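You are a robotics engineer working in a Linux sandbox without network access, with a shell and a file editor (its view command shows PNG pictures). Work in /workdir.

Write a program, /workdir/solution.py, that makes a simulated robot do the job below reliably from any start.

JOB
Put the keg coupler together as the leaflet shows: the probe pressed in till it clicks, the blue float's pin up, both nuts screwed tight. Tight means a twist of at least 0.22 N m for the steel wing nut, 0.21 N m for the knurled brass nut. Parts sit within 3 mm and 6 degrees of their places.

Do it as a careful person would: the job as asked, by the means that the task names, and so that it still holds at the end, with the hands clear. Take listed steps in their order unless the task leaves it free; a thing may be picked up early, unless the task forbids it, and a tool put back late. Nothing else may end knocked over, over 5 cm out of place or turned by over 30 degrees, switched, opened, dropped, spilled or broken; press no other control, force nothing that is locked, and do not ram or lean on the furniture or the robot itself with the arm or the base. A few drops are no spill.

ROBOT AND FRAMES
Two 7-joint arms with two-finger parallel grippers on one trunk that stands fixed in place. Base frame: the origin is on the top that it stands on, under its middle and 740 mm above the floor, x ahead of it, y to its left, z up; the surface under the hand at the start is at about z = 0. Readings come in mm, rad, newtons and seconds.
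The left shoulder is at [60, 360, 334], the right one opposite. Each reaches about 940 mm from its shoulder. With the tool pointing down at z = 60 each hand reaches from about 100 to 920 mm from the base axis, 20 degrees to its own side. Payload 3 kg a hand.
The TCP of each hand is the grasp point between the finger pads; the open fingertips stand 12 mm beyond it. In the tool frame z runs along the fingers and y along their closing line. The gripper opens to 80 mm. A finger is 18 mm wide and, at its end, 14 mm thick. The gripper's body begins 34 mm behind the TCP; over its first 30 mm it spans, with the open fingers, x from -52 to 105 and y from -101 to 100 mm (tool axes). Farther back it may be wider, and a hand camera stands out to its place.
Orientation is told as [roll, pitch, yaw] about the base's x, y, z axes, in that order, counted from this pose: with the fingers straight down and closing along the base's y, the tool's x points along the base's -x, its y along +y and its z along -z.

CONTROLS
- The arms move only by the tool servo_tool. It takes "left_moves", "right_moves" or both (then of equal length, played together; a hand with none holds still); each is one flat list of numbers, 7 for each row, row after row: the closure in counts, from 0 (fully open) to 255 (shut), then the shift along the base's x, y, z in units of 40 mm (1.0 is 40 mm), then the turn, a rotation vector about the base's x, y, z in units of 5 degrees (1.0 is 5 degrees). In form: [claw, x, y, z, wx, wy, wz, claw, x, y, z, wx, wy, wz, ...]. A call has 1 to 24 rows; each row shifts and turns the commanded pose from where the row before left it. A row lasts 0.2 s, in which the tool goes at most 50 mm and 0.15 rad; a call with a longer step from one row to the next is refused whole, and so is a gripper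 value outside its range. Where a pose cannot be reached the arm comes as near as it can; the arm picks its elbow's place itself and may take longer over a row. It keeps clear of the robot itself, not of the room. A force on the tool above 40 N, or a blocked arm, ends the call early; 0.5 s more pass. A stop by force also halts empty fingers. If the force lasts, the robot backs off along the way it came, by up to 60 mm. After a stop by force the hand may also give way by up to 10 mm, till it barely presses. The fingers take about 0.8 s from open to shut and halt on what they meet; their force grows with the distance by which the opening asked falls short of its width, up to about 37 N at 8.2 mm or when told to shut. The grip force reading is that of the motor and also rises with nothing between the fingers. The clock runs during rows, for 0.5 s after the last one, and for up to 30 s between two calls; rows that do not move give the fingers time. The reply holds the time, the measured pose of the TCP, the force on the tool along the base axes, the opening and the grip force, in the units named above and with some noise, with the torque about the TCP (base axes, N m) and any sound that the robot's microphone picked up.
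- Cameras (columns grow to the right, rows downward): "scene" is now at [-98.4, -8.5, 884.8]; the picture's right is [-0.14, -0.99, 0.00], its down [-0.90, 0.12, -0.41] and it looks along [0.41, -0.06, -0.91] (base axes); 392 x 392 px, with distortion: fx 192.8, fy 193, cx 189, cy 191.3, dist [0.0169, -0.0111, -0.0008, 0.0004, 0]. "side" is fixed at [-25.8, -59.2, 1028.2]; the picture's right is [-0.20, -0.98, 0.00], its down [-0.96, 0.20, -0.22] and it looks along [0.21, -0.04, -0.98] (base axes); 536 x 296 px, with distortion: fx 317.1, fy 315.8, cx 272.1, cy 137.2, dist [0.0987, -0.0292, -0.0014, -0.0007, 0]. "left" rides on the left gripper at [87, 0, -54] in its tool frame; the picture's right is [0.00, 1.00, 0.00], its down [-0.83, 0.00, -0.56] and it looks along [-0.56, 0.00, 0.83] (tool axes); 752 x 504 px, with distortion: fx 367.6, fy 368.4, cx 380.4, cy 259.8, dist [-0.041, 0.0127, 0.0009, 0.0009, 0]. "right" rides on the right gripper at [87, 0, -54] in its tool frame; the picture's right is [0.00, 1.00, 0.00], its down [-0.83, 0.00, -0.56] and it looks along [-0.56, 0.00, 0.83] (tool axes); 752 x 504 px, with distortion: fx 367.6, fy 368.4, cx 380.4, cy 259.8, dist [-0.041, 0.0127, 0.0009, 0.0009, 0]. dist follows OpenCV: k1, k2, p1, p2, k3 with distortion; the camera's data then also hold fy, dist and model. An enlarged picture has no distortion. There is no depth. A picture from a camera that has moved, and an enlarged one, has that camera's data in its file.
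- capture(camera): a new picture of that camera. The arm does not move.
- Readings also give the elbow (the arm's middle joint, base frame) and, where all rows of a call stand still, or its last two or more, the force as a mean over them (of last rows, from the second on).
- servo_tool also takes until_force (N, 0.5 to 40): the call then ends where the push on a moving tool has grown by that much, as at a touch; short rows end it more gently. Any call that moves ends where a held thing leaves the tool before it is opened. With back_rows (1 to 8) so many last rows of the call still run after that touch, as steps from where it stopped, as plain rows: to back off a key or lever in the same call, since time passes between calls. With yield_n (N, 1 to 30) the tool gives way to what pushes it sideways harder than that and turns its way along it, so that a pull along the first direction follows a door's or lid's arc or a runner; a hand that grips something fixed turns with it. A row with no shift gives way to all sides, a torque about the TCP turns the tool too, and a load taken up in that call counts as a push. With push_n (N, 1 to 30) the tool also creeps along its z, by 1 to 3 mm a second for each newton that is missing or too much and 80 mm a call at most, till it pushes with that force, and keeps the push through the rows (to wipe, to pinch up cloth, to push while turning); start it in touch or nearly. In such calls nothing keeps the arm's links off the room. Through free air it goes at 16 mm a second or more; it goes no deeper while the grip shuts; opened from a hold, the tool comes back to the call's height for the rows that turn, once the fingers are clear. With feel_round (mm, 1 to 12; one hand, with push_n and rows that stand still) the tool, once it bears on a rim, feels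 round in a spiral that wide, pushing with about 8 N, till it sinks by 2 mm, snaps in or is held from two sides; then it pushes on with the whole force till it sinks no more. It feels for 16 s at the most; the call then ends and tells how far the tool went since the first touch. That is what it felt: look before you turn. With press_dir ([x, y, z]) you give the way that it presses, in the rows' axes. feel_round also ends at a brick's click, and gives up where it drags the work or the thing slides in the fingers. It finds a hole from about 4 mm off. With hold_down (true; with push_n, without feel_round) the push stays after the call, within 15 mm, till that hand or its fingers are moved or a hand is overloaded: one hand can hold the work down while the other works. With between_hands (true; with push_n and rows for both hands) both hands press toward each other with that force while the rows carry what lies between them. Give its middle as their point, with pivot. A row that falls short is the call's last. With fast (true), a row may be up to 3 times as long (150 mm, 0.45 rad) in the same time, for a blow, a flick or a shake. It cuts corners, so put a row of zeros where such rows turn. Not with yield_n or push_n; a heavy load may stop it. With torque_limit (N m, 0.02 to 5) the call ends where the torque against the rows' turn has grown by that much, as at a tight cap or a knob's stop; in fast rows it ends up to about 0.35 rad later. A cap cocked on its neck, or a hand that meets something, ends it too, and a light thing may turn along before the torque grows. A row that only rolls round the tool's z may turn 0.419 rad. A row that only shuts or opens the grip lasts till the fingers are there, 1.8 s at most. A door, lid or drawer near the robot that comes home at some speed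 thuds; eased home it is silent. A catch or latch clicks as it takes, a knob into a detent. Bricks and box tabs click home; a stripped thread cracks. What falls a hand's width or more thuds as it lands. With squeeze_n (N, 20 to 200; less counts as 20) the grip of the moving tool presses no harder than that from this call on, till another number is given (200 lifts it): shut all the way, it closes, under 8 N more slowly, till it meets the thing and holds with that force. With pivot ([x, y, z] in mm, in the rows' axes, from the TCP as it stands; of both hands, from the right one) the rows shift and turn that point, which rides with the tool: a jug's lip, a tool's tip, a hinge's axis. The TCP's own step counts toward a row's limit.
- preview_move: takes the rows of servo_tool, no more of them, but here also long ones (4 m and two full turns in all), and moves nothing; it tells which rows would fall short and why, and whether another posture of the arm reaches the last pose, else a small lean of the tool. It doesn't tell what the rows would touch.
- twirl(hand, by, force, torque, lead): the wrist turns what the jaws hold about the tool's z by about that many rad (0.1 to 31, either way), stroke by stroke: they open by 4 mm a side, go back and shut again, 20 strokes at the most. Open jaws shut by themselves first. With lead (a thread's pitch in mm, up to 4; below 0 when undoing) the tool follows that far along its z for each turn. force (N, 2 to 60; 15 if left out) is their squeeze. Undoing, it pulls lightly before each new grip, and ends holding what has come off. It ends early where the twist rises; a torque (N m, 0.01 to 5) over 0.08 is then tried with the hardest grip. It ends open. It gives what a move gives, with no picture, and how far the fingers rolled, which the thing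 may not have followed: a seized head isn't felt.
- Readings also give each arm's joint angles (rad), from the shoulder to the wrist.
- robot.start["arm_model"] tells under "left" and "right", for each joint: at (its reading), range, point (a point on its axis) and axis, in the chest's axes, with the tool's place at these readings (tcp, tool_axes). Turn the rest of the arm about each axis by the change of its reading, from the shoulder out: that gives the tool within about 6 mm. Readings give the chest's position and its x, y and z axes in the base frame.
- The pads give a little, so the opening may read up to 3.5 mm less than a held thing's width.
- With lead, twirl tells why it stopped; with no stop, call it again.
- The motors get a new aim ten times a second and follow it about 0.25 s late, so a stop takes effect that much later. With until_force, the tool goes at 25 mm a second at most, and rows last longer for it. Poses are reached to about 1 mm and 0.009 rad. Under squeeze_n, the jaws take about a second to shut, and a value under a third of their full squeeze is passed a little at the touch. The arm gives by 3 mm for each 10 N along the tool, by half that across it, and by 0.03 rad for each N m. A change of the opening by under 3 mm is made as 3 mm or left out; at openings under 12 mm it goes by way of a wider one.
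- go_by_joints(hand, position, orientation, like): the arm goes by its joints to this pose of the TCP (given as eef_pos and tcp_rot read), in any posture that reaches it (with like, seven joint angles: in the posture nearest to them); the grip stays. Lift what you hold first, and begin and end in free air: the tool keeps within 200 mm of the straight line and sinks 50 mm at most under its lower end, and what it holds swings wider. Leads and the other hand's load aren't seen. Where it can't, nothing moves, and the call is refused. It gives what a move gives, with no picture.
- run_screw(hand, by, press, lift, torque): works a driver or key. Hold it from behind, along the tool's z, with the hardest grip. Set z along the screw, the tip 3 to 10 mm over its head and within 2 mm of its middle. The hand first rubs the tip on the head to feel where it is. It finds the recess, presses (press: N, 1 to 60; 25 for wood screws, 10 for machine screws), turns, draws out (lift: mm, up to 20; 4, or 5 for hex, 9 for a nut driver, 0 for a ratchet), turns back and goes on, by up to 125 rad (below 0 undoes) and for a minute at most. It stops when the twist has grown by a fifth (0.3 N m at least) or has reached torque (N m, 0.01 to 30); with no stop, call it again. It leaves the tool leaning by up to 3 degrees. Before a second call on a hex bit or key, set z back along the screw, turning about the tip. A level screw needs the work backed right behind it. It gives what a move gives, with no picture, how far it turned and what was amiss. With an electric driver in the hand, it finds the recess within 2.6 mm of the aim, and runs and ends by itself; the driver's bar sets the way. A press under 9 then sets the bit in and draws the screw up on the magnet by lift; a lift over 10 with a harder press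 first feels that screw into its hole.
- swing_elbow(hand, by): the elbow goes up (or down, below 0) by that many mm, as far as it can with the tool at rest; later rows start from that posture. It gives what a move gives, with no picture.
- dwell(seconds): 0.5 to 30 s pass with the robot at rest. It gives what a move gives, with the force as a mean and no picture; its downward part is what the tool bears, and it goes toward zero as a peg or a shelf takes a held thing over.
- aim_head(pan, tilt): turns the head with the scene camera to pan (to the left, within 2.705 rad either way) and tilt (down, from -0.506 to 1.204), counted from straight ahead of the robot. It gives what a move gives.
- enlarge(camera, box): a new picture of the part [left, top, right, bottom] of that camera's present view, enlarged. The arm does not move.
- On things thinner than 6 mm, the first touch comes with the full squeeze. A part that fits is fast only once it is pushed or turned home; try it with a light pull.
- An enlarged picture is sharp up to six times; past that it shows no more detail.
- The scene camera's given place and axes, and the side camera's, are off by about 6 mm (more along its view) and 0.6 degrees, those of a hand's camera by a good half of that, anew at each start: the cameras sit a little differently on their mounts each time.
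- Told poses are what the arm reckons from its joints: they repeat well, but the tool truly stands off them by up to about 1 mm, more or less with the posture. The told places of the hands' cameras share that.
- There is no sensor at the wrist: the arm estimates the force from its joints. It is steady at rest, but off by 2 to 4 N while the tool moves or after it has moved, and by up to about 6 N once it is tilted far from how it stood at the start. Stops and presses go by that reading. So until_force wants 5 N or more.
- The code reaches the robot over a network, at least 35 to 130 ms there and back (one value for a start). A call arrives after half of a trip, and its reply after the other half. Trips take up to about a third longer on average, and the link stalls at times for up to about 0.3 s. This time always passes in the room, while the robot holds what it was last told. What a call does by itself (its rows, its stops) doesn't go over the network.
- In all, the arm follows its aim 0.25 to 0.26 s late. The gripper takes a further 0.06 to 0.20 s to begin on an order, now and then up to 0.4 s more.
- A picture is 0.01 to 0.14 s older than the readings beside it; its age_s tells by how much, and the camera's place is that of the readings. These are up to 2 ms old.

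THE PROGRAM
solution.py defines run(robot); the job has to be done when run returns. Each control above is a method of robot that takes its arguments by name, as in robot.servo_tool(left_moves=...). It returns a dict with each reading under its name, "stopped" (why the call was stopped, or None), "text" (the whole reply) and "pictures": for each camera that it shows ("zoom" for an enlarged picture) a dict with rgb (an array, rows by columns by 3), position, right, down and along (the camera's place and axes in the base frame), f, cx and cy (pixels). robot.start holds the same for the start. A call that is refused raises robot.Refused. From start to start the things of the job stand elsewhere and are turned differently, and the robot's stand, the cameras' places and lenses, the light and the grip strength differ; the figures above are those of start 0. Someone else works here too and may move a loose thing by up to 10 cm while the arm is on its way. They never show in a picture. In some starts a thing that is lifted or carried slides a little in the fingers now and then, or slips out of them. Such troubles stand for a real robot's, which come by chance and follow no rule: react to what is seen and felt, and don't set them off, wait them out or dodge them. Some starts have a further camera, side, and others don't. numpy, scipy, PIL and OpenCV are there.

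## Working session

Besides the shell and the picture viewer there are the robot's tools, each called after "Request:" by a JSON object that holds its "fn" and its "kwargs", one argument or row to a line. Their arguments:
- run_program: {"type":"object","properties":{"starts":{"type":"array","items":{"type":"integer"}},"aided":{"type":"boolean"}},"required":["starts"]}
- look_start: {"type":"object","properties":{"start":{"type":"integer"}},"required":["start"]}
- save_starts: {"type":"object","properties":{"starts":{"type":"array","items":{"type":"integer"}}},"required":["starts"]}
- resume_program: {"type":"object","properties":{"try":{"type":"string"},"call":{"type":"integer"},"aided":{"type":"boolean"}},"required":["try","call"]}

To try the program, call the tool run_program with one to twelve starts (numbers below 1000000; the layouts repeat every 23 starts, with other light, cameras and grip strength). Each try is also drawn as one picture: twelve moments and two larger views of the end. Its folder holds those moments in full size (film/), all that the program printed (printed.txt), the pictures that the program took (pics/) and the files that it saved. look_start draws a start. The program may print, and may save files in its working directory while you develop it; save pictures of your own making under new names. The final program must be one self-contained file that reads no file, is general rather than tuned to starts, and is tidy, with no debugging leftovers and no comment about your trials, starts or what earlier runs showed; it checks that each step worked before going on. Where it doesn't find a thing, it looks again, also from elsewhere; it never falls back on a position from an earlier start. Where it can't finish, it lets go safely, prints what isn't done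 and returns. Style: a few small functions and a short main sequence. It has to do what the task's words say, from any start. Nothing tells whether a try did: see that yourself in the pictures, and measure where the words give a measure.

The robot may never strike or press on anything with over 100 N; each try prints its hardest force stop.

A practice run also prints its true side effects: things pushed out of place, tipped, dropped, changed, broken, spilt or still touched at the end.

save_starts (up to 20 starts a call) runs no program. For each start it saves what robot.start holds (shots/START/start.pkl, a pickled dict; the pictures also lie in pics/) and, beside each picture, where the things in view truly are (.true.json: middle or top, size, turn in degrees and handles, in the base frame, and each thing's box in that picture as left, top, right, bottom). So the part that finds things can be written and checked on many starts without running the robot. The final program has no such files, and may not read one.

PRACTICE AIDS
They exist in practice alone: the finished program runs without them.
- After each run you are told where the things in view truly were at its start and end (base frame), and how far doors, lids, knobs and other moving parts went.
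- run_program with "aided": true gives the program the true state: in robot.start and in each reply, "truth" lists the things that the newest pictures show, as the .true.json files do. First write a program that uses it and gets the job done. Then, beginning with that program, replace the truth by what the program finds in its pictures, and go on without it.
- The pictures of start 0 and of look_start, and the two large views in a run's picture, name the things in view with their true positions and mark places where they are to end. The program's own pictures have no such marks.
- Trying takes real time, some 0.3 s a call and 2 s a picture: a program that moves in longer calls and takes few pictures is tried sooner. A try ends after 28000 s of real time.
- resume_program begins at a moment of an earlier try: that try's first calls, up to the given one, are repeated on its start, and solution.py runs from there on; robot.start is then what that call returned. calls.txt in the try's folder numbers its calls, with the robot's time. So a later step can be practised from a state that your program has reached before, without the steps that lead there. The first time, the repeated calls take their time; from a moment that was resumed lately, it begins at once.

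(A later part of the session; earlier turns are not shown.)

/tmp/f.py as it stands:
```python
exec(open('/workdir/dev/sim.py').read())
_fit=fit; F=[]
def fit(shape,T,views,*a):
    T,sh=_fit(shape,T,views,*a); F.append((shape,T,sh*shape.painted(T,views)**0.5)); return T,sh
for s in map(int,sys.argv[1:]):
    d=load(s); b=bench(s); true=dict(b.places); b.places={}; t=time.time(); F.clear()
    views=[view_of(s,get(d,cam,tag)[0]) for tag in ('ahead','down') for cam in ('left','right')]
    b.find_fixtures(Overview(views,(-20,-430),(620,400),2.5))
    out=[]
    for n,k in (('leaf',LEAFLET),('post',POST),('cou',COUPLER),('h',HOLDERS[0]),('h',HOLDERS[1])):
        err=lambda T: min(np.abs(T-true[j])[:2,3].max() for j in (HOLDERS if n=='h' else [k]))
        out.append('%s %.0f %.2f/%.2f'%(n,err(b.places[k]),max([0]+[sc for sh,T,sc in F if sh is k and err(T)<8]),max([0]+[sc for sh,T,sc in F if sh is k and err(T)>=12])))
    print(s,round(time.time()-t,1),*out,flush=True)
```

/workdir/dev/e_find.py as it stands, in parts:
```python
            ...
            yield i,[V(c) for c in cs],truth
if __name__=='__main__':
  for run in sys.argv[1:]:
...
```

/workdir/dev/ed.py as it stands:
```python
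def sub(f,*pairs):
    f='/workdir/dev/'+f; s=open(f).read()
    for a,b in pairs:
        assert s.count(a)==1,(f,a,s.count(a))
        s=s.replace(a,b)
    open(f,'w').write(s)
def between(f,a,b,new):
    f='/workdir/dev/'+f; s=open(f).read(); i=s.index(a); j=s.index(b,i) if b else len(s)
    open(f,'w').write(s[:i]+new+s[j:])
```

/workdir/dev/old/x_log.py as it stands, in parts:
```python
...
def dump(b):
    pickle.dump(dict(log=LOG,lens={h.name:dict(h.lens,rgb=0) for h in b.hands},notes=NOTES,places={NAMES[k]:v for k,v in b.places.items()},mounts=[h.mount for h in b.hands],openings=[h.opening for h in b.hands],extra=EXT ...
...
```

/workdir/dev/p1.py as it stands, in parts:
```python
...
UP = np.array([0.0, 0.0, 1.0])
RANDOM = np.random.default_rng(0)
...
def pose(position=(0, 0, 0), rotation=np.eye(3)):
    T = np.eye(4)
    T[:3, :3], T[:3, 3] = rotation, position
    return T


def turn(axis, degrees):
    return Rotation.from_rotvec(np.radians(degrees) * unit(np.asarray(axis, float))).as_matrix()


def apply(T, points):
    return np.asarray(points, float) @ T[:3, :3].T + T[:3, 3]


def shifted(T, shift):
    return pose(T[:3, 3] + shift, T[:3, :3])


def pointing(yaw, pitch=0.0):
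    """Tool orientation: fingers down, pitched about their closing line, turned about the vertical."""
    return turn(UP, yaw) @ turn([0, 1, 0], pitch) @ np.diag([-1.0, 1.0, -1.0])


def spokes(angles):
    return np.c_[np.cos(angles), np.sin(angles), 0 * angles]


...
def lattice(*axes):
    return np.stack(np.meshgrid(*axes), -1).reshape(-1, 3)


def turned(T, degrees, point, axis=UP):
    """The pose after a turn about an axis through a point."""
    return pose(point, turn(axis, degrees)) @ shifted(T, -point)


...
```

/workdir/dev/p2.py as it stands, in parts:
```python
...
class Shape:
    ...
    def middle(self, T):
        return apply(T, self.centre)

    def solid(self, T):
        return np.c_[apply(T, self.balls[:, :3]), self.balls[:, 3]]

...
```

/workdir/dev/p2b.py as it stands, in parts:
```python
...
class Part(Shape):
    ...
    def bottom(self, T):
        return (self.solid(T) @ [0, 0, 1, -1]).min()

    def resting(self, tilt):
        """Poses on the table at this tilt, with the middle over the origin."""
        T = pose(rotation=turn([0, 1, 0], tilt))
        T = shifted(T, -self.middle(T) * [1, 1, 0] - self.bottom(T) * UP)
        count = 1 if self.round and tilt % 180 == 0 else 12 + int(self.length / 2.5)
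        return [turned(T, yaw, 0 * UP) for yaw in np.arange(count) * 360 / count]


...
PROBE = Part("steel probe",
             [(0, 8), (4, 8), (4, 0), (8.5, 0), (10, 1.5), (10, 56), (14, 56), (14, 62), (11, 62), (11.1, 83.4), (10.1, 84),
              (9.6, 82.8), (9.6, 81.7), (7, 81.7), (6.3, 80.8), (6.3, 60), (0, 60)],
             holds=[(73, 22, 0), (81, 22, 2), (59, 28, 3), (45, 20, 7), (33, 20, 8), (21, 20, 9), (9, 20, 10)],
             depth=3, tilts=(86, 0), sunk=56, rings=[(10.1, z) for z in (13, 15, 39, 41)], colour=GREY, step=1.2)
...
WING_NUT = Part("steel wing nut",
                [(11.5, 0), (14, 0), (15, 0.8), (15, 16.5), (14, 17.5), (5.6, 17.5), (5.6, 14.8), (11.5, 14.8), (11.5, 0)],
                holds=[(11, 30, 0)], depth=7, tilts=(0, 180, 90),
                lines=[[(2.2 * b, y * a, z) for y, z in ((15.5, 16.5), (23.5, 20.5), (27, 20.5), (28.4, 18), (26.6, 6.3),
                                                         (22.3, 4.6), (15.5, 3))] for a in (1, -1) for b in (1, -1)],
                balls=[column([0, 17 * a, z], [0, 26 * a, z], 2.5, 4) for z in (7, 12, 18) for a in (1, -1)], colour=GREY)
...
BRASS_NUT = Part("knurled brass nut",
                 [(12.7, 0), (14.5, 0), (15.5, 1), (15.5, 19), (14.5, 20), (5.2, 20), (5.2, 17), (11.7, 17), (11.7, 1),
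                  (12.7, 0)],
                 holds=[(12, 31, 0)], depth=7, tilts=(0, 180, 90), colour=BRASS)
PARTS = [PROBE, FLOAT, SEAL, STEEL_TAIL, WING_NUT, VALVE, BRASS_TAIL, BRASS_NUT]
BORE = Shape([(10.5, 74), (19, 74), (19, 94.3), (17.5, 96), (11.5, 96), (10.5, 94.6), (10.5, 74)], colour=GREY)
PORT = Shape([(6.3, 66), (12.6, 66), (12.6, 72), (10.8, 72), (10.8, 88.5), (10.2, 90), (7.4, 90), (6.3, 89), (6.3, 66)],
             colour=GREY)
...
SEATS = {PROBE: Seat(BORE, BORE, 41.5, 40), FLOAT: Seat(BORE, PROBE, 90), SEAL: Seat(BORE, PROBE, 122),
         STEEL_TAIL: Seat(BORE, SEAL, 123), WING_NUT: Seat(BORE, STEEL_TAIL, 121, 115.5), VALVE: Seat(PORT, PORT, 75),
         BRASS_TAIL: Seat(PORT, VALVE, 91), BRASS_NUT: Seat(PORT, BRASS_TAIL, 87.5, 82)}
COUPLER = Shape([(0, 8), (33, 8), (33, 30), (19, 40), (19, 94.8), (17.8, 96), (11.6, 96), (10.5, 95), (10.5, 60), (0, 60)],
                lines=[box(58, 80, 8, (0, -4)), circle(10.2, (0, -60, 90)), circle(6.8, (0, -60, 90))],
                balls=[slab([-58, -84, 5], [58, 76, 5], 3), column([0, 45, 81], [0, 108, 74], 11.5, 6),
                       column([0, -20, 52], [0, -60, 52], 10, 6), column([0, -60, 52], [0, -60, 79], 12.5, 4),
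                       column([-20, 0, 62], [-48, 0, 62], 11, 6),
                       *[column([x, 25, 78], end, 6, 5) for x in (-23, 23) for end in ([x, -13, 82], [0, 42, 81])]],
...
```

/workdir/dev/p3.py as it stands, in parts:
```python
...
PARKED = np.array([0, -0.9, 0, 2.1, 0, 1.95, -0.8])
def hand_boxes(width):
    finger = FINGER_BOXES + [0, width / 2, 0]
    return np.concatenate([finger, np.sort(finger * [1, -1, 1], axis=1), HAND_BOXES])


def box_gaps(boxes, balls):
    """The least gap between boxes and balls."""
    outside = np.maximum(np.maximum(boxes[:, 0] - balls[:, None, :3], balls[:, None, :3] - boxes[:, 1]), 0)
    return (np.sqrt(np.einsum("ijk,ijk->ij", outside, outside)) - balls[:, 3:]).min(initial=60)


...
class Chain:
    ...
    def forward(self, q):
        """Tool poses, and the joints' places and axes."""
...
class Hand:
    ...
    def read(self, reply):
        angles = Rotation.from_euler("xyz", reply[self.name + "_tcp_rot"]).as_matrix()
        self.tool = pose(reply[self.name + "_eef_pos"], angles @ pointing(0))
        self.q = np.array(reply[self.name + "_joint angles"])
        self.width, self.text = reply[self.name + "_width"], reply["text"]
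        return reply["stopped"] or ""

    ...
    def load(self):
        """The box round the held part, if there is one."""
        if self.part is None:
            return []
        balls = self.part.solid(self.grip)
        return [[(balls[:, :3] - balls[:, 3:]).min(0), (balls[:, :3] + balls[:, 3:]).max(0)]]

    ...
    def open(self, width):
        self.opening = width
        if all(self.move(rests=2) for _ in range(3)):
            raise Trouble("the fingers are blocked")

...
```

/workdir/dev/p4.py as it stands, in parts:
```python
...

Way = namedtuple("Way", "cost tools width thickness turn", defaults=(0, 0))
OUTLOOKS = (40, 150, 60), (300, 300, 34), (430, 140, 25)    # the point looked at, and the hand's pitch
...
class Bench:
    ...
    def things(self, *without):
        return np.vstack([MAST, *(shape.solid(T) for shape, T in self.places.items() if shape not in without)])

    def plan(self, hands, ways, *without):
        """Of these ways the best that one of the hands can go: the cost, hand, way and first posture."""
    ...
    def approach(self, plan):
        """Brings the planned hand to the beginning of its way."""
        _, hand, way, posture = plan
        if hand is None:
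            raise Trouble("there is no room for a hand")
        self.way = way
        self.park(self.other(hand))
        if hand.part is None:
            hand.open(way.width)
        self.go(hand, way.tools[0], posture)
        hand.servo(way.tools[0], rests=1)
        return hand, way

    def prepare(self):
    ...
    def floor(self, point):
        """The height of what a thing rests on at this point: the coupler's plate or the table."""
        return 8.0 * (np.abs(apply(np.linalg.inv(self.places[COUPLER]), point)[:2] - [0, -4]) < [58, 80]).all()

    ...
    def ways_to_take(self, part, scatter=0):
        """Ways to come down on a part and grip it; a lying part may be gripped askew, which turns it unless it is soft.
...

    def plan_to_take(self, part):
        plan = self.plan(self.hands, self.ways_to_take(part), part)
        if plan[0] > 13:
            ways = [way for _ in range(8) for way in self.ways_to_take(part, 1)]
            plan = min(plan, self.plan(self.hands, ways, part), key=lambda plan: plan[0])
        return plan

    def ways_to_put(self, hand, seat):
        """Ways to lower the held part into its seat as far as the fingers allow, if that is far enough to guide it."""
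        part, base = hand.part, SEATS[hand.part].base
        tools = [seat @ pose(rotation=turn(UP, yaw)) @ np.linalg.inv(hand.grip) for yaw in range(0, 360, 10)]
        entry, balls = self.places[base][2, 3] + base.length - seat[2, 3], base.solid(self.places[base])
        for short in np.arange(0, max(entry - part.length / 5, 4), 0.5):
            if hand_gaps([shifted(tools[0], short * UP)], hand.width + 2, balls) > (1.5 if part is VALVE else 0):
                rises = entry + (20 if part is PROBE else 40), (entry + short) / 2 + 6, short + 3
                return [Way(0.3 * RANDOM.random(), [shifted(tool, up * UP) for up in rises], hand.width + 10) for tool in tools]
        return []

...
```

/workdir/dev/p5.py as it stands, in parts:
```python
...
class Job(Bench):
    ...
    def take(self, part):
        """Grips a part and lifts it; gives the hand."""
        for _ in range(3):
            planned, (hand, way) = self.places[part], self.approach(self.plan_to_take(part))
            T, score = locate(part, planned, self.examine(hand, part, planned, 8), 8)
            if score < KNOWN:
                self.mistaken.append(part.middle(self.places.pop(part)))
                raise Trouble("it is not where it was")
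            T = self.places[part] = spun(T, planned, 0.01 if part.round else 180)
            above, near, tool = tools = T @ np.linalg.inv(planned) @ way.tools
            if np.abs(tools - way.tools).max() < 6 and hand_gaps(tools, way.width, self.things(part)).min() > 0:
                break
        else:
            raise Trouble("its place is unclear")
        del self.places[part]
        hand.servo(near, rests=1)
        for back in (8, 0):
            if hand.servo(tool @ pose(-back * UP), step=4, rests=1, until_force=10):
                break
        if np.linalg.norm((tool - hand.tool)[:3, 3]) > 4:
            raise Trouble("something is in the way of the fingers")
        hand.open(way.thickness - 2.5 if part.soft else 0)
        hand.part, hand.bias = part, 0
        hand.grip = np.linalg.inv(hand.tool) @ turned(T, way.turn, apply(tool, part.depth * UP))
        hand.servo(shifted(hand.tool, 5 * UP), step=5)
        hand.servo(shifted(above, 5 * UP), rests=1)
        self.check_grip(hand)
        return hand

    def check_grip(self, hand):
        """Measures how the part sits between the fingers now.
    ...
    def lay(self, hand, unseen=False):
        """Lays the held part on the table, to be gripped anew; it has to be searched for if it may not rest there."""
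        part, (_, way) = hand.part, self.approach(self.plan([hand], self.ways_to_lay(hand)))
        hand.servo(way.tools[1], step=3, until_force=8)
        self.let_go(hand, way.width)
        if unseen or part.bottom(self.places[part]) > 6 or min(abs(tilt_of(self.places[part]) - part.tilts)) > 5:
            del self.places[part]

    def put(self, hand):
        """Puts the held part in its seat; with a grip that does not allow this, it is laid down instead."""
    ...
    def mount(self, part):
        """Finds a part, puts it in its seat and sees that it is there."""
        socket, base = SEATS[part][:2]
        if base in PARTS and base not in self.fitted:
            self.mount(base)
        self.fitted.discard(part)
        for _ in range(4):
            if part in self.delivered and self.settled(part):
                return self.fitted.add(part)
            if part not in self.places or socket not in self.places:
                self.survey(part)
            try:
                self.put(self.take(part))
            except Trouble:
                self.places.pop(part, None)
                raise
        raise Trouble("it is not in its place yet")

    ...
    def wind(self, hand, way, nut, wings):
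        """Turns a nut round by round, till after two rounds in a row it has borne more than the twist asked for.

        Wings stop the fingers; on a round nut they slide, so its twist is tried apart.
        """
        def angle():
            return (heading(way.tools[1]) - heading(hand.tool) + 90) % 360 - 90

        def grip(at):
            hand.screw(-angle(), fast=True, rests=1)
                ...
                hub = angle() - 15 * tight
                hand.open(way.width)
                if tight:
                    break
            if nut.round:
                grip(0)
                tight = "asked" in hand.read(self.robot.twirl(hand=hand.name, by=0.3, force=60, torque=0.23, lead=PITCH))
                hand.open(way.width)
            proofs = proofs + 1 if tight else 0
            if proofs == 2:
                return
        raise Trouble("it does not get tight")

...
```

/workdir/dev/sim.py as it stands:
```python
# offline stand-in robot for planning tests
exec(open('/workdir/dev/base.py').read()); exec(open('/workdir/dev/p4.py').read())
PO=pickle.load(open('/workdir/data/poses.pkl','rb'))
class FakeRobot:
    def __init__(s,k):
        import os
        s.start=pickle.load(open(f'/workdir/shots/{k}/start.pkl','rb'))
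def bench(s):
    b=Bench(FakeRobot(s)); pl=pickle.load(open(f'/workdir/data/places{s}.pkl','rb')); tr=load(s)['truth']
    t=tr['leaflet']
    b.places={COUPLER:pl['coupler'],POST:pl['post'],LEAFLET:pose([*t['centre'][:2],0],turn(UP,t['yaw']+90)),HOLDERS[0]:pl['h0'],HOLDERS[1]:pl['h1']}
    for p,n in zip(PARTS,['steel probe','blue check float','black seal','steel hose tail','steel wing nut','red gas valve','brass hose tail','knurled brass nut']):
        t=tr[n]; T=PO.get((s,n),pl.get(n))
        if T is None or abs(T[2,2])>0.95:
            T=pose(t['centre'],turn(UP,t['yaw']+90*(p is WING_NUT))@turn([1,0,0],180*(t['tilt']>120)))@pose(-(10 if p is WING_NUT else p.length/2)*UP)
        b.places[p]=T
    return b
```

```bash
cd /workdir/dev; cat x_res.py; cat > /workdir/solution.py <<'EOF'
import numpy as np
def run(robot):
    h='left' if robot.start['left_eef_pos'][2]<100 else 'right'
    def show(tag):
        r=robot.capture(camera=h)
        print(tag,[(t['centre'],t['tilt'],t['yaw']) for t in r['truth'] if 'valve' in t['name']])
    def mv(w,rows,**k):
        c=255*(1-w/80); r=robot.servo_tool(**{h+'_moves':[v for d in rows for v in [c,0,0,d/40,0,0,0]]},**k)
        print(' ',w,r[h+'_eef_pos'],r[h+'_width'],r[h+'_grip_force'],r['stopped'])
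    show('before')
    mv(16.5,[0,0]); show('closed')
    mv(16.5,[5]); show('up')
    mv(16.5,[25,25,0]); show('up')
EOF
```

```text
@wrap(Job,'__init__')
def w(f,b,robot):
    f(b,robot); restore(b,RESUME[0])
@wrap(Job,'attempt')
def w(f,b,step,*parts):
    if RESUME[1]:
        if (step.__name__,*[NAMES[p] for p in parts])!=RESUME[1]: return True
        RESUME[1]=None
    return f(b,step,*parts)
```

Request:
{"fn": "resume_program", "kwargs": {
  "try": "038_start142",
  "call": 412,
  "aided": true
}}

```text
start 142: the program ran to its end; ended at 663 s after 7 calls; force stops 0; side effects: none; picture: runs/040_start142/film.png
truly, at the start (base frame, mm): blue check float middle [484.0, 56.0, 13.0], turned -13.0 degrees; black seal middle [317.0, 180.0, 28.0], turned 124.0 degrees; steel hose tail middle [335.0, -237.0, 43.0], turned 64.0 degrees; red gas valve middle [437.0, -204.0, 10.0], turned -121.0 degrees; brass hose tail middle [313.0, -282.0, 39.0], turned 64.0 degrees; steel probe middle [215.0, -23.0, 13.0], turned 159.0 degrees; steel wing nut middle [318.0, 79.0, 10.0], turned -117.0 degrees; knurled brass nut middle [433.0, -276.0, 10.0], turned -98.0 degrees; leaflet middle [595.0, -263.0, 133.0], turned -95.0 degrees; gas parts holder middle [335.0, -237.0, 17.0], turned -116.0 degrees
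truly, at the end (base frame, mm): blue check float middle [380.0, -50.0, 103.0], turned -31.0 degrees; black seal middle [380.0, -50.0, 124.0], turned 41.0 degrees; steel hose tail middle [380.0, -49.0, 144.0], turned 130.0 degrees; red gas valve middle [401.0, -251.0, 7.0], turned -60.0 degrees; brass hose tail middle [313.0, -282.0, 39.0], turned 64.0 degrees; steel probe middle [380.0, -50.0, 82.0], turned -145.0 degrees; steel wing nut middle [380.0, -50.0, 126.0], turned 177.0 degrees; knurled brass nut middle [433.0, -276.0, 10.0], turned -98.0 degrees; gas parts holder middle [335.0, -237.0, 17.0], turned -116.0 degrees; leaflet middle [595.0, -263.0, 133.0], turned -95.0 degrees
before [([401.0, -251.0, 7.0], 65, -60.0)]
  16.5 [437.4, -204.3, 26.9] 16.3 0.1 None
closed [([401.0, -251.0, 7.0], 65, -60.0)]
  16.5 [437.1, -204.0, 32.3] 16.3 0.1 None
up [([401.0, -251.0, 7.0], 65, -60.0)]
  16.5 [437.6, -204.3, 81.7] 16.3 0.1 None
up [([401.0, -251.0, 7.0], 65, -60.0)]
```

```bash
cat > /workdir/solution.py <<'EOF'
def run(robot):
    r=robot.capture(camera='left')
    print(robot.start['left_eef_pos'],[(t['centre'],t['tilt'],t['yaw']) for t in r['truth'] if 'valve' in t['name']])
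EOF
```

```text
(no output)
```

Request:
{"fn": "resume_program", "kwargs": {
  "try": "038_start142",
  "call": 410,
  "aided": true
}}

```text
start 142: the program ran to its end; ended at 656 s after 1 calls; force stops 0; side effects: none; picture: runs/041_start142/film.png
truly, at the start (base frame, mm): blue check float middle [484.0, 56.0, 13.0], turned -13.0 degrees; black seal middle [317.0, 180.0, 28.0], turned 124.0 degrees; steel hose tail middle [335.0, -237.0, 43.0], turned 64.0 degrees; red gas valve middle [437.0, -204.0, 10.0], turned -121.0 degrees; brass hose tail middle [313.0, -282.0, 39.0], turned 64.0 degrees; steel probe middle [215.0, -23.0, 13.0], turned 159.0 degrees; steel wing nut middle [318.0, 79.0, 10.0], turned -117.0 degrees; knurled brass nut middle [433.0, -276.0, 10.0], turned -98.0 degrees; leaflet middle [595.0, -263.0, 133.0], turned -95.0 degrees; gas parts holder middle [335.0, -237.0, 17.0], turned -116.0 degrees
truly, at the end (base frame, mm): blue check float middle [380.0, -50.0, 103.0], turned -31.0 degrees; black seal middle [380.0, -50.0, 124.0], turned 41.0 degrees; steel hose tail middle [380.0, -49.0, 144.0], turned 130.0 degrees; red gas valve middle [400.0, -251.0, 7.0], turned -60.0 degrees; brass hose tail middle [313.0, -282.0, 39.0], turned 64.0 degrees; steel probe middle [380.0, -50.0, 82.0], turned -145.0 degrees; steel wing nut middle [380.0, -50.0, 126.0], turned 177.0 degrees; knurled brass nut middle [433.0, -276.0, 10.0], turned -98.0 degrees; gas parts holder middle [335.0, -237.0, 17.0], turned -116.0 degrees; leaflet middle [595.0, -263.0, 133.0], turned -95.0 degrees
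[436.6, -204.5, 52.1] [([400.0, -251.0, 8.0], 57, -68.0)]
```

```bash
cd /workdir/dev; ./mk; cat state.py; cd ../runs; ls 039_start153/pics | grep -E "^5[2-9].*png" | xargs; cat 039_start153/pics/537_zoom.json
```

```text
exec(open('/workdir/dev/sim.py').read())
SH={k:v for k,v in list(globals().items()) if isinstance(v,Shape)}; SH.update(H0=HOLDERS[0],H1=HOLDERS[1])
def state(run,call,qs=None):
    b=Bench(FakeRobot(0)); d=pickle.load(open('/workdir/runs/%s/c%d.pkl'%(run,call),'rb'))
    b.places={SH[k]:v for k,v in d['places'].items()}; b.fitted={SH[k] for k in d['fitted']}
    for k,(h,e) in enumerate(zip(b.hands,d['hands'])):
        h.__dict__.update(e); h.part=SH.get(h.part); h.width=h.opening; h.q=np.array(PARKED if not qs or qs[k] is None else qs[k]); h.tool=h.chain.forward(h.q[None])[0][0]
    return b
521_left.png 522_right.png 523_zoom.png 531_left.png 532_right.png 535_left.png 536_right.png 537_zoom.png 544_left.png 545_right.png 548_left.png 549_right.png 550_zoom.png 551_zoom.png 552_zoom.png 553_zoom.png 561_left.png 562_right.png 565_left.png 566_right.png 567_zoom.png 568_zoom.png 575_left.png 576_right.png 579_left.png 580_right.png 581_zoom.png 582_zoom.png 583_zoom.png 590_left.png 591_right.png 596_left.png 597_right.png 598_zoom.png 599_zoom.png
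{"position": [198.2, -210.2, 420.4], "right": [0.0016, 1.0, -0.0004], "down": [1.0, -0.0016, 0.0067], "along": [0.0067, -0.0004, -1.0], "f": 2152.9, "cx": 248.4, "cy": -770.1, "age_s": 0.115}
```

```bash
cd /workdir/dev; cat > e_tight.py <<'EOF'
# random displaced parts: how often is there no plan to take them
exec(open('/workdir/dev/sim.py').read())
def cases(s,n=2):
    b=bench(s); R=np.random.default_rng(s)
    b.places[BORE]=b.places[COUPLER]; b.places[PORT]=b.places[COUPLER]@pose([0,-60,0])
    for h in b.hands:
        h.q=PARKED; h.tool=h.chain.forward(PARKED[None])[0][0]
    for p in PARTS:
        S=SEATS[p]; m0=p.middle(b.places.pop(p)); things=np.vstack([b.things(),*(h.foot for h in b.hands)]); k=0
        while k<n:
            near=m0 if k%2==0 else b.places[S.socket][:3,3]
            spot=np.r_[near[:2]+R.uniform(30,110)*spokes(R.uniform(0,7,1))[0,:2],0]
            tilt=R.choice([t for t in p.tilts if 10<t<170] or p.tilts) if R.random()<0.7 and p not in (WING_NUT,BRASS_NUT) else R.choice(p.tilts[:2] if p is not PROBE else p.tilts[:1])
            T=turned(p.resting(tilt)[0],R.uniform(0,360),0*UP); T=shifted(T,spot+b.floor(spot)*UP)
            B=p.solid(T); keep=things[things[:,2]>7]
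            if (cdist(B[:,:3],keep[:,:3])-keep[:,3]-B[:,3:]).min()<0: continue
            k+=1; b.places[p]=T; yield b,p,T,tilt,k
        b.places[p]=shifted(b.places[S.socket],(S.home or S.height)*UP)
if __name__=='__main__':
  for s in map(int,sys.argv[1:]):
    out=[]; t=time.time(); bad=[]
    for b,p,T,tilt,k in cases(s):
        c,h,w,q=b.plan_to_take(p)
        if h is None: out.append('%s%d/%d %s'%(p.name.split()[-1],tilt,k,(p.middle(T)-b.places[BORE][:3,3])[:2].round())); bad.append((PARTS.index(p),k))
    pickle.dump(bad,open('/tmp/bad%d.pkl'%s,'wb'))
    print(s,round(time.time()-t),' | '.join(out),flush=True)
EOF
time ./par e_tight.py
```

```text
Still running in the background as job /tmp/bash_jobs.1000/77dd5ff37dde (pid 14196).
```

```bash
cd /workdir/runs; for r in 038_start142 038_start140 038_start150 036_start116 037_start128 038_start141; do echo == $r; grep "wind<tighten" $r/moves.txt | grep -v "move<" | cut -d' ' -f1,5- | cut -c1-250; done
```

```text
== 038_start142
c628 l [379.8, -109.9, 105.0] w45.6 g0.0 F[0.8, 1.4, -1.4] Mz-0.02 fingers rolled: 0.297 | strokes: 1
c658 l [379.7, -110.1, 105.7] w47.5 g0.2 F[0.1, -0.3, -1.4] Mz-0.04 fingers rolled: 0.297 | strokes: 1
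c688 l [380.0, -110.3, 105.1] w46.7 g0.0 F[-0.1, 1.3, -0.3] Mz0.08 fingers rolled: 0.297 | strokes: 2
c718 l [380.4, -110.5, 105.3] w47.1 g0.1 F[-0.6, 0.6, -1.9] Mz0.03 fingers rolled: 0.0 | strokes: 2 | stopped: the twist at the wrist rose to the torque asked for
c748 l [379.9, -110.5, 105.1] w46.4 g0.0 F[-0.3, 0.8, -2.7] Mz0.02 fingers rolled: 0.297 | strokes: 1
c778 l [380.3, -110.2, 105.4] w46.7 g0.1 F[0.9, 0.4, -1.8] Mz-0.01 fingers rolled: 0.0 | strokes: 2 | stopped: the twist at the wrist rose to the torque asked for
c808 l [380.0, -110.1, 104.7] w46.4 g0.1 F[-0.1, 1.4, -1.1] Mz-0.02 fingers rolled: 0.297 | strokes: 1
c838 l [380.2, -110.3, 102.9] w45.6 g0.0 F[2.1, 0.3, -0.8] Mz0.08 fingers rolled: 0.0 | strokes: 2 | stopped: the twist at the wrist rose to the torque asked for
c868 l [379.9, -110.3, 105.1] w45.6 g0.1 F[0.2, 0.2, -1.4] Mz0.07 fingers rolled: 0.0 | strokes: 2 | stopped: the twist at the wrist rose to the torque asked for
== 038_start140
c722 l [329.7, -110.1, 105.8] w45.8 g0.0 F[1.7, 0.0, 0.0] Mz0.03 fingers rolled: 0.297 | strokes: 1
c764 l [329.8, -110.1, 105.6] w47.3 g0.1 F[-0.3, 0.4, 0.2] Mz0.0 fingers rolled: 0.297 | strokes: 1
c806 l [329.9, -110.3, 105.2] w46.9 g0.0 F[0.1, 0.7, 1.0] Mz0.1 fingers rolled: 0.297 | strokes: 1
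c848 l [329.9, -109.9, 105.3] w47.1 g0.2 F[-0.1, -0.7, 1.0] Mz0.05 fingers rolled: 0.0 | strokes: 2 | stopped: the twist at the wrist rose to the torque asked for
c890 l [329.7, -110.0, 104.5] w46.4 g0.0 F[-0.8, 1.0, 0.2] Mz0.05 fingers rolled: 0.297 | strokes: 2
c932 l [330.1, -110.5, 105.6] w45.9 g0.0 F[0.6, 0.0, 1.6] Mz0.05 fingers rolled: 0.017 | strokes: 2 | stopped: the twist at the wrist rose to the torque asked for
c974 l [330.1, -110.3, 105.3] w45.8 g0.0 F[-0.9, -0.1, 1.2] Mz0.06 fingers rolled: 0.017 | strokes: 2 | stopped: the twist at the wrist rose to the torque asked for
== 038_start150
c794 l [330.1, -110.7, 105.7] w45.6 g0.0 F[0.8, -0.2, 0.9] Mz-0.17 fingers rolled: 0.297 | strokes: 1
c824 l [330.1, -110.1, 105.3] w47.1 g0.1 F[0.0, -0.4, 1.6] Mz-0.07 fingers rolled: 0.297 | strokes: 1
c854 l [330.1, -110.5, 105.3] w47.1 g0.0 F[0.3, -0.6, 2.8] Mz-0.06 fingers rolled: 0.0 | strokes: 2 | stopped: the twist at the wrist rose to the torque asked for
c872 l [330.0, -109.9, 104.7] w46.7 g0.0 F[0.7, -1.3, 1.5] Mz-0.14 fingers rolled: 0.297 | strokes: 1
c902 l [329.9, -110.4, 105.3] w46.0 g0.1 F[1.1, 0.1, 1.5] Mz-0.07 fingers rolled: 0.0 | strokes: 2 | stopped: the twist at the wrist rose to the torque asked for
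c914 l [330.3, -110.6, 105.6] w46.0 g0.0 F[0.1, -0.4, 0.6] Mz-0.14 fingers rolled: 0.0 | strokes: 2 | stopped: the twist at the wrist rose to the torque asked for
== 036_start116
c568 l [330.3, -109.6, 105.2] w45.8 g0.1 F[-1.1, 1.4, -0.5] Mz0.09 fingers rolled: 0.297 | strokes: 1
c598 l [330.0, -109.6, 104.5] w47.4 g0.0 F[-0.6, 1.3, -0.7] Mz0.2 fingers rolled: 0.297 | strokes: 1
c628 l [330.6, -110.2, 104.8] w46.7 g0.0 F[-0.4, 0.6, 0.2] Mz0.2 fingers rolled: 0.297 | strokes: 2
c658 l [330.6, -109.9, 104.8] w46.2 g0.2 F[-0.4, 1.5, -0.6] Mz0.15 fingers rolled: 0.017 | strokes: 2 | stopped: the twist at the wrist rose to the torque asked for
c688 l [330.6, -110.1, 105.2] w46.2 g0.1 F[-0.3, 1.5, -0.1] Mz0.37 fingers rolled: 0.297 | strokes: 1
c718 l [330.5, -110.0, 104.8] w46.2 g0.0 F[-1.1, 2.3, -1.3] Mz-0.03 fingers rolled: 0.297 | strokes: 1
c748 l [330.6, -110.0, 104.1] w45.8 g0.0 F[0.4, 1.7, -0.5] Mz0.24 fingers rolled: 0.0 | strokes: 2 | stopped: the twist at the wrist rose to the torque asked for
c778 l [331.3, -110.6, 105.0] w45.8 g0.1 F[-1.9, 2.1, -1.4] Mz0.22 fingers rolled: 0.0 | strokes: 2 | stopped: the twist at the wrist rose to the torque asked for
== 037_start128
c631 l [379.6, -110.3, 104.7] w47.2 g0.0 F[-0.3, -0.5, 1.3] Mz-0.13 fingers rolled: 0.297 | strokes: 1
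c673 l [379.7, -110.8, 105.3] w47.2 g0.0 F[-0.8, 0.2, -0.4] Mz-0.2 fingers rolled: 0.297 | strokes: 1
c715 l [379.8, -110.6, 105.2] w46.9 g0.0 F[0.1, 0.9, 1.6] Mz-0.15 fingers rolled: 0.017 | strokes: 2 | stopped: the twist at the wrist rose to the torque asked for
c757 l [379.6, -110.5, 105.7] w47.5 g0.0 F[-0.2, -0.9, 0.7] Mz-0.2 fingers rolled: 0.297 | strokes: 2
c799 l [379.2, -109.6, 104.8] w46.9 g0.0 F[-0.6, -1.1, -0.7] Mz-0.2 fingers rolled: 0.297 | strokes: 1
c841 l [379.5, -110.3, 104.9] w46.9 g0.2 F[-1.4, -0.8, -0.2] Mz-0.18 fingers rolled: 0.297 | strokes: 2
c883 l [379.3, -110.0, 104.8] w46.9 g0.1 F[0.0, -0.6, 1.6] Mz-0.2 fingers rolled: 0.297 | strokes: 1
c925 l [380.0, -111.1, 104.6] w46.9 g0.0 F[0.6, -1.0, -0.5] Mz-0.21 fingers rolled: 0.297 | strokes: 1
c967 l [379.6, -110.3, 104.7] w46.9 g0.1 F[1.0, -0.9, -1.3] Mz-0.26 fingers rolled: 0.297 | strokes: 1
c1043 l [379.8, -110.8, 105.1] w45.5 g0.0 F[1.1, 0.5, -0.5] Mz-0.18 fingers rolled: 0.017 | strokes: 2 | stopped: the twist at the wrist rose to the torque asked for
c1103 l [379.2, -110.2, 105.1] w45.5 g0.0 F[0.6, 0.1, 1.0] Mz-0.18 fingers rolled: 0.017 | strokes: 2 | stopped: the twist at the wrist rose to the torque asked for
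== 038_start141
c874 l [329.5, -109.5, 105.3] w47.6 g0.1 F[-3.0, -0.1, -1.0] Mz0.14 fingers rolled: 0.297 | strokes: 1
c916 l [329.7, -109.2, 105.9] w45.6 g0.1 F[-0.1, 0.1, -1.1] Mz-0.14 fingers rolled: 0.297 | strokes: 1
c958 l [329.5, -109.7, 105.6] w45.6 g0.1 F[-1.6, -1.0, -0.6] Mz0.0 fingers rolled: 0.017 | strokes: 2 | stopped: the twist at the wrist rose to the torque asked for
c976 l [329.6, -109.5, 105.4] w46.8 g0.1 F[-0.8, -0.5, -0.1] Mz-0.11 fingers rolled: 0.035 | strokes: 2 | stopped: the twist at the wrist rose to the torque asked for
```

```bash
cat /tmp/bash_jobs.1000/77dd5ff37dde/stdout /tmp/bash_jobs.1000/77dd5ff37dde/stderr
```

```text
0 100 probe86/2 [95. 10.] | float90/2 [ 13. -30.] | seal0/2 [ -1. -40.] | nut0/1 [64. 41.] | tail100/1 [-143. -259.] | nut0/2 [ 44. -20.]
1 91 float90/2 [-49.  79.] | seal0/1 [-189.  193.] | valve65/2 [  60. -119.] | tail100/1 [-174.  -77.] | tail100/2 [ 79. -97.] | nut180/2 [ 68. -61.]
2 111 seal0/1 [-41.  80.] | tail98/2 [29. 26.] | nut0/2 [ 75. -19.] | valve65/1 [-24. -31.] | valve65/2 [-50. -88.] | tail100/2 [12.  1.]
3 102 nut0/2 [ 3. 88.] | valve65/1 [-36.  47.] | tail100/2 [ 14. -16.]
4 99 float0/1 [26. 46.] | seal0/2 [  -6. -105.]
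5 111 tail98/2 [  7. -31.] | nut180/2 [  7. -41.] | tail100/2 [-8. 14.]
6 114 float90/2 [ 44. -15.] | seal0/1 [-175.   98.] | valve180/1 [28. 83.]
7 104 seal0/2 [21. 43.] | tail98/1 [ -59. -243.] | tail98/2 [-72. -35.] | nut0/2 [ 27. -14.]
8 56 float90/2 [ 9. 44.] | nut0/1 [173.  26.] | valve65/1 [-13.  14.]
9 94 valve0/2 [ 3. 34.] | tail100/1 [-132. -263.]
10 99 tail98/2 [-20.  75.] | nut180/2 [29. 49.] | tail180/2 [-21.   3.]
11 55 probe86/2 [41.  9.] | float90/2 [-29.  78.] | tail98/1 [-208. -193.] | nut0/2 [46.  1.] | valve65/2 [-62.  -1.] | tail100/1 [-140. -206.] | tail100/2 [ 45. -28.]
12 91 float90/1 [-34.  97.] | float90/2 [-9. 37.] | seal0/2 [79. 28.] | tail180/2 [21. 52.]
13 43 float90/2 [ 33. -22.] | tail98/2 [48. 28.]
14 86 float90/2 [-83.  31.] | nut0/2 [ -6. -95.] | valve65/2 [ -1. -26.]
15 71 tail100/2 [72.  1.]
16 100 probe86/2 [79. 12.] | float0/2 [  5. -42.] | tail98/2 [47. 81.] | nut180/1 [191.  47.]
17 59 nut180/2 [40.  3.] | nut180/2 [-3. 12.]
18 51 float90/1 [-143.  258.] | valve65/2 [ 21. -95.] | nut180/2 [ -8. -18.]
19 78 tail98/2 [-64. -50.] | nut0/1 [-0. 39.]
20 73 float90/2 [47. 27.] | nut0/2 [ 39. -27.] | tail100/1 [-199. -186.] | tail100/2 [19. 43.]
21 81 probe86/1 [18. 15.] | nut0/2 [-10. -43.] | valve65/2 [-25.  32.]
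22 62 

real	17m22.108s
user	31m51.182s
sys	0m0.817s
```

```bash
cd /workdir/dev; cat > e_push.py <<'EOF'
__name__='x'; exec(open('/workdir/dev/e_tight.py').read())
def ways_to_shove(self, part):
    T, things, ways = self.places[part], self.things(part), []
    balls, middle = part.solid(T), part.middle(T)
    tall = things[things[:, 2] + things[:, 3] > part.bottom(T) + 3]
    for course in spokes(np.arange(24) * np.pi / 12):
        room = [(cdist(balls[:, :3] + far * course, tall[:, :3]) - tall[:, 3]).min() for far in range(0, 51, 10)]
        if min(room) < min(room[0], 3) - 1:
            continue
        for yaw, pitch in product(range(0, 360, 20), range(-60, 61, 20)):
            tool = pose([*middle[:2], 0], pointing(yaw, pitch)) @ pose(-10 * UP)
            tool = shifted(tool, (self.floor(middle) + 2.5 - apply(tool, lattice([-7.5, 7.5], [0], [12]))[:, 2].min()) * UP)
            for back in range(15, 70, 3):
                start = shifted(tool, -back * course)
                if box_gaps(hand_boxes(0), part.solid(np.linalg.inv(start) @ T)) > 4:
                    break
            tools = [start @ pose(-d * UP) for d in (55, 25, 0)] + [shifted(start, far * course) for far in (18, 36, 54)]
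            ways.append(Way(abs(pitch) / 20 + 10 - min(room[-1], 50) / 5, tools, 0))
    return ways
def ways_anyhow(self, part):
    T, ways = self.places[part], []
    balls = part.solid(T)
    for _ in range(3000):
        yaw, pitch, roll, height, back, aside = RANDOM.uniform([0,-75,-15,0.1,0,-4],[360,75,15,0.9,4,4])
        point = apply(T, height*part.length * UP)
        tool = pose(point, pointing(yaw, pitch)@turn([1,0,0],roll)) @ pose([aside, 0, -6 - back])
        local = part.solid(np.linalg.inv(tool) @ T); inside = local[(np.abs(local[:,0])<10)&(local[:,2]<12)&(local[:,2]>-34)]
        if not len(inside): continue
        lo,hi=inside[:,1].min(),inside[:,1].max(); tool=tool@pose([0,(lo+hi)/2,0]); w=hi-lo+5
        rise = max(self.floor(point) + 1.5 - apply(tool, lattice([-7.5, 7.5], [-w/2-15,w/2+15], [12]))[:, 2].min(), 0)
        tool = shifted(tool, rise * UP)
        if w<70 and rise < 5 and box_gaps(hand_boxes(w), part.solid(np.linalg.inv(tool) @ T)) > 0:
            ways.append(Way(abs(pitch)/20+abs(roll)/5+rise,[tool @ pose(-distance * UP) for distance in (55, 25, 0)],w,w-5))
    return ways
for s in map(int,sys.argv[1:]):
    out=[]; t=time.time(); bad=pickle.load(open('/tmp/bad%d.pkl'%s,'rb'))
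    for b,p,T,tilt,k in cases(s):
        if (PARTS.index(p),k) not in bad: continue
        d=(p.middle(T)-b.places[BORE][:3,3])[:2]
        if np.hypot(*d)<36: continue
        c1=b.plan(b.hands,ways_to_shove(b,p),p)[0]; c2=b.plan(b.hands,ways_anyhow(b,p),p)[0]
        out.append('%s%d %s P%.0f G%.0f'%(p.name.split()[-1],tilt,d.round(),c1,c2))
    print(s,round(time.time()-t),' | '.join(out),flush=True)
EOF
time ./par e_push.py
```

```text
0 39 probe86 [95. 10.] Pinf Ginf | seal0 [ -1. -40.] Pinf Ginf | nut0 [64. 41.] Pinf Ginf | tail100 [-143. -259.] Pinf G11 | nut0 [ 44. -20.] Pinf Ginf
1 50 float90 [-49.  79.] Pinf G11 | seal0 [-189.  193.] Pinf Ginf | valve65 [  60. -119.] P19 G2 | tail100 [-174.  -77.] P15 G1 | tail100 [ 79. -97.] Pinf G10 | nut180 [ 68. -61.] Pinf Ginf
2 48 seal0 [-41.  80.] Pinf Ginf | tail98 [29. 26.] Pinf Ginf | nut0 [ 75. -19.] Pinf Ginf | valve65 [-24. -31.] Pinf Ginf | valve65 [-50. -88.] P64 G14
3 18 nut0 [ 3. 88.] Pinf G21 | valve65 [-36.  47.] Pinf G8
4 10 float0 [26. 46.] Pinf G18 | seal0 [  -6. -105.] Pinf Ginf
5 12 nut180 [  7. -41.] Pinf Ginf
6 25 float90 [ 44. -15.] Pinf G18 | seal0 [-175.   98.] Pinf Ginf | valve180 [28. 83.] Pinf G10
7 25 seal0 [21. 43.] Pinf Ginf | tail98 [ -59. -243.] Pinf G5 | tail98 [-72. -35.] Pinf G8
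8 13 float90 [ 9. 44.] Pinf Ginf | nut0 [173.  26.] Pinf Ginf
9 9 tail100 [-132. -263.] P10 G4
10 19 tail98 [-20.  75.] Pinf G7 | nut180 [29. 49.] Pinf Ginf
11 57 probe86 [41.  9.] Pinf G13 | float90 [-29.  78.] Pinf G15 | tail98 [-208. -193.] Pinf Ginf | nut0 [46.  1.] Pinf Ginf | valve65 [-62.  -1.] P26 Ginf | tail100 [-140. -206.] Pinf G4 | tail100 [ 45. -28.] Pinf Ginf
12 28 float90 [-34.  97.] Pinf G20 | float90 [-9. 37.] Pinf Ginf | seal0 [79. 28.] Pinf Ginf | tail180 [21. 52.] Pinf Ginf
13 20 float90 [ 33. -22.] Pinf G14 | tail98 [48. 28.] Pinf G20
14 22 float90 [-83.  31.] P13 G6 | nut0 [ -6. -95.] P16 G7
15 7 tail100 [72.  1.] Pinf Ginf
16 35 probe86 [79. 12.] Pinf G10 | float0 [  5. -42.] Pinf Ginf | tail98 [47. 81.] Pinf G8 | nut180 [191.  47.] Pinf Ginf
17 12 nut180 [40.  3.] Pinf G19
18 18 float90 [-143.  258.] P30 G9 | valve65 [ 21. -95.] P20 G8
19 24 tail98 [-64. -50.] P19 G8 | nut0 [-0. 39.] Pinf Ginf
20 38 float90 [47. 27.] Pinf Ginf | nut0 [ 39. -27.] Pinf Ginf | tail100 [-199. -186.] Pinf Ginf | tail100 [19. 43.] Pinf Ginf
21 18 nut0 [-10. -43.] Pinf Ginf | valve65 [-25.  32.] Pinf G22
22 0 
real	4m54.070s
user	9m1.206s
sys	0m0.444s
```

```bash
cd /workdir/dev; for f in p1 p2 p2b p3 p4 p5; do cp $f.py old/${f}_039.py; done; cat > /tmp/e1.py <<'EOF'
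exec(open('/workdir/dev/ed.py').read())
sub('p4.py',
('"cost tools width thickness turn", defaults=(0, 0))','"cost tools width thickness turn proper", defaults=(0, 0, True))'))
between('p4.py',"    def plan_to_take(","    def ways_to_put(",'''    def ways_to_snatch(self, part):
        """Ways to get hold of a part anyhow and bring it into the open, where there is no room for a proper grip."""
        T, ways = self.places[part], []
        samples = RANDOM.uniform([0, -75, -15, 0.1, -4, 4], [360, 75, 15, 0.9, 4, 10], (6000, 6))
        for yaw, pitch, roll, share, aside, depth in samples:
            point = apply(T, share * part.length * UP)
            tool = pose(point, pointing(yaw, pitch) @ turn([1, 0, 0], roll)) @ pose([aside, 0, -depth])
            x, y, z, _ = part.solid(np.linalg.inv(tool) @ T).T
            low, high = (end(y[(np.abs(x) < 10) & (z < 12)], initial=0) for end in (np.min, np.max))
            tips = apply(tool, lattice([-7.5, 7.5], [low - 18, high + 18], [12]))
            tool, width = tool @ pose([0, (low + high) / 2, 0]), high - low + 6
            grip = np.linalg.inv(tool) @ T
            if tips[:, 2].min() > self.floor(point) + 1 and width < 80 and box_gaps(hand_boxes(width), part.solid(grip)) > 1:
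                cost = 40 + abs(pitch) / 30 + abs(roll) / 5 + abs(aside) / 2 + depth / 2 + abs(share - 0.5) * part.length / 10
                cost += 10 * abs(grip[1, 2]) * np.hypot(grip[0, 2], grip[2, 2])
                tools = [tool @ pose(-distance * UP) for distance in (55, 25, 0)]
                ways.append(Way(cost, tools, width, min(high - low, 2 * part.radius), proper=False))
        return ways

    def plan_to_take(self, part):
        plans = [self.plan(self.hands, self.ways_to_take(part), part)]
        if plans[0][0] > 13:
            plans.append(self.plan(self.hands, [way for _ in range(8) for way in self.ways_to_take(part, 1)], part))
        if all(plan[0] > 50 for plan in plans):
            plans.append(self.plan(self.hands, self.ways_to_snatch(part), part))
        return min(plans, key=lambda plan: plan[0])

''')
sub('p5.py',
('''"""Grips a part and lifts it; gives the hand."""''','''"""Grips a part and lifts it; gives the hand and its way."""'''),
("""        self.check_grip(hand)
        return hand
""","""        return hand, way
"""),
("""        part, base = hand.part, SEATS[hand.part].base
        for _ in range(3):
            grip, plan""","""        part, base = hand.part, SEATS[hand.part].base
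        self.check_grip(hand)
        for _ in range(3):
            grip, plan"""),
("""                self.put(self.take(part))
""","""                hand, way = self.take(part)
                if way.proper:
                    self.put(hand)
                else:
                    self.lay(hand, unseen=True)
"""),
("till after two rounds in a row it has borne","till after two of the rounds it has borne"),
("proofs = proofs + 1 if tight else 0","proofs += tight"))
EOF
python3 /tmp/e1.py; ./mk x_log.py; cat > e_push2.py <<'EOF'
__name__='x'; exec(open('/workdir/dev/e_tight.py').read())
for s in map(int,sys.argv[1:]):
    out=[]; t=time.time(); bad=pickle.load(open('/tmp/bad%d.pkl'%s,'rb'))
    for b,p,T,tilt,k in cases(s):
        if (PARTS.index(p),k) not in bad: continue
        d=(p.middle(T)-b.places[BORE][:3,3])[:2]
        if np.hypot(*d)<36: continue
        t1=time.time(); W=b.ways_to_snatch(p); c,h,w,q=b.plan(b.hands,W,p); B=p.solid(T); th=b.things(p)
        g=(cdist(B[:,:3],th[:,:3])-th[:,3]).min()
        out.append('%s%d %s g%.0f n%d G%.0f'%(p.name.split()[-1],tilt,d.round(),g,len(W),c)+(' s%d'%np.degrees(np.arcsin(abs(w.tools[-1][:3,1]@T[:3,2]))) if h else ''))
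    print(s,round(time.time()-t),' | '.join(out),flush=True)
EOF
time ./par e_push2.py
```

```text
0 13 probe86 [95. 10.] g7 n2001 Ginf | seal0 [ -1. -40.] g-0 n0 Ginf | nut0 [64. 41.] g-2 n759 Ginf | tail100 [-143. -259.] g7 n484 G63 s73 | nut0 [ 44. -20.] g-0 n2194 Ginf
1 10 float90 [-49.  79.] g-2 n40 G62 s70 | seal0 [-189.  193.] g-1 n0 Ginf | valve65 [  60. -119.] g21 n381 G53 s54 | tail100 [-174.  -77.] g4 n495 G52 s70 | tail100 [ 79. -97.] g1 n524 Ginf | nut180 [ 68. -61.] g-1 n2156 Ginf
2 8 seal0 [-41.  80.] g-2 n2 Ginf | tail98 [29. 26.] g0 n461 Ginf | nut0 [ 75. -19.] g2 n734 G59 s1 | valve65 [-24. -31.] g0 n331 Ginf | valve65 [-50. -88.] g-2 n357 G66 s39
3 4 nut0 [ 3. 88.] g-1 n759 G65 s5 | valve65 [-36.  47.] g2 n352 G59 s53
4 6 float0 [26. 46.] g0 n3601 Ginf | seal0 [  -6. -105.] g6 n0 Ginf
5 3 nut180 [  7. -41.] g2 n1419 Ginf
6 7 float90 [ 44. -15.] g1 n68 Ginf | seal0 [-175.   98.] g-1 n2 Ginf | valve180 [28. 83.] g-2 n2198 G56 s1
7 3 seal0 [21. 43.] g-1 n2 Ginf | tail98 [ -59. -243.] g-1 n440 G57 s60 | tail98 [-72. -35.] g5 n439 G52 s81
8 3 float90 [ 9. 44.] g0 n55 Ginf | nut0 [173.  26.] g-1 n677 Ginf
9 1 tail100 [-132. -263.] g10 n512 G52 s75
10 6 tail98 [-20.  75.] g0 n2592 G56 s84 | nut180 [29. 49.] g2 n1399 Ginf
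11 12 probe86 [41.  9.] g1 n2156 G63 s46 | float90 [-29.  78.] g-1 n38 Ginf | tail98 [-208. -193.] g5 n458 Ginf | nut0 [46.  1.] g-1 n669 Ginf | valve65 [-62.  -1.] g-2 n303 Ginf | tail100 [-140. -206.] g-0 n486 G59 s56 | tail100 [ 45. -28.] g-0 n741 Ginf
12 10 float90 [-34.  97.] g14 n62 Ginf | float90 [-9. 37.] g-1 n58 Ginf | seal0 [79. 28.] g6 n0 Ginf | tail180 [21. 52.] g-1 n4861 G68 s10
13 3 float90 [ 33. -22.] g-0 n50 Ginf | tail98 [48. 28.] g0 n490 G64 s72
14 3 float90 [-83.  31.] g19 n59 G57 s67 | nut0 [ -6. -95.] g-2 n690 G54 s3
15 2 tail100 [72.  1.] g2 n514 Ginf
16 11 probe86 [79. 12.] g-3 n2069 G57 s69 | float0 [  5. -42.] g-1 n3463 Ginf | tail98 [47. 81.] g-2 n483 Ginf | nut180 [191.  47.] g2 n2129 Ginf
17 3 nut180 [40.  3.] g2 n1386 G65 s13
18 2 float90 [-143.  258.] g6 n55 G58 s85 | valve65 [ 21. -95.] g-1 n355 Ginf
19 4 tail98 [-64. -50.] g-1 n491 G59 s62 | nut0 [-0. 39.] g0 n725 Ginf
20 6 float90 [47. 27.] g0 n54 Ginf | nut0 [ 39. -27.] g-0 n737 Ginf | tail100 [-199. -186.] g-1 n508 Ginf | tail100 [19. 43.] g1 n513 Ginf
21 4 nut0 [-10. -43.] g-1 n731 Ginf | valve65 [-25.  32.] g0 n372 Ginf
22 0 
real	1m15.610s
user	2m3.483s
sys	0m0.338s
```

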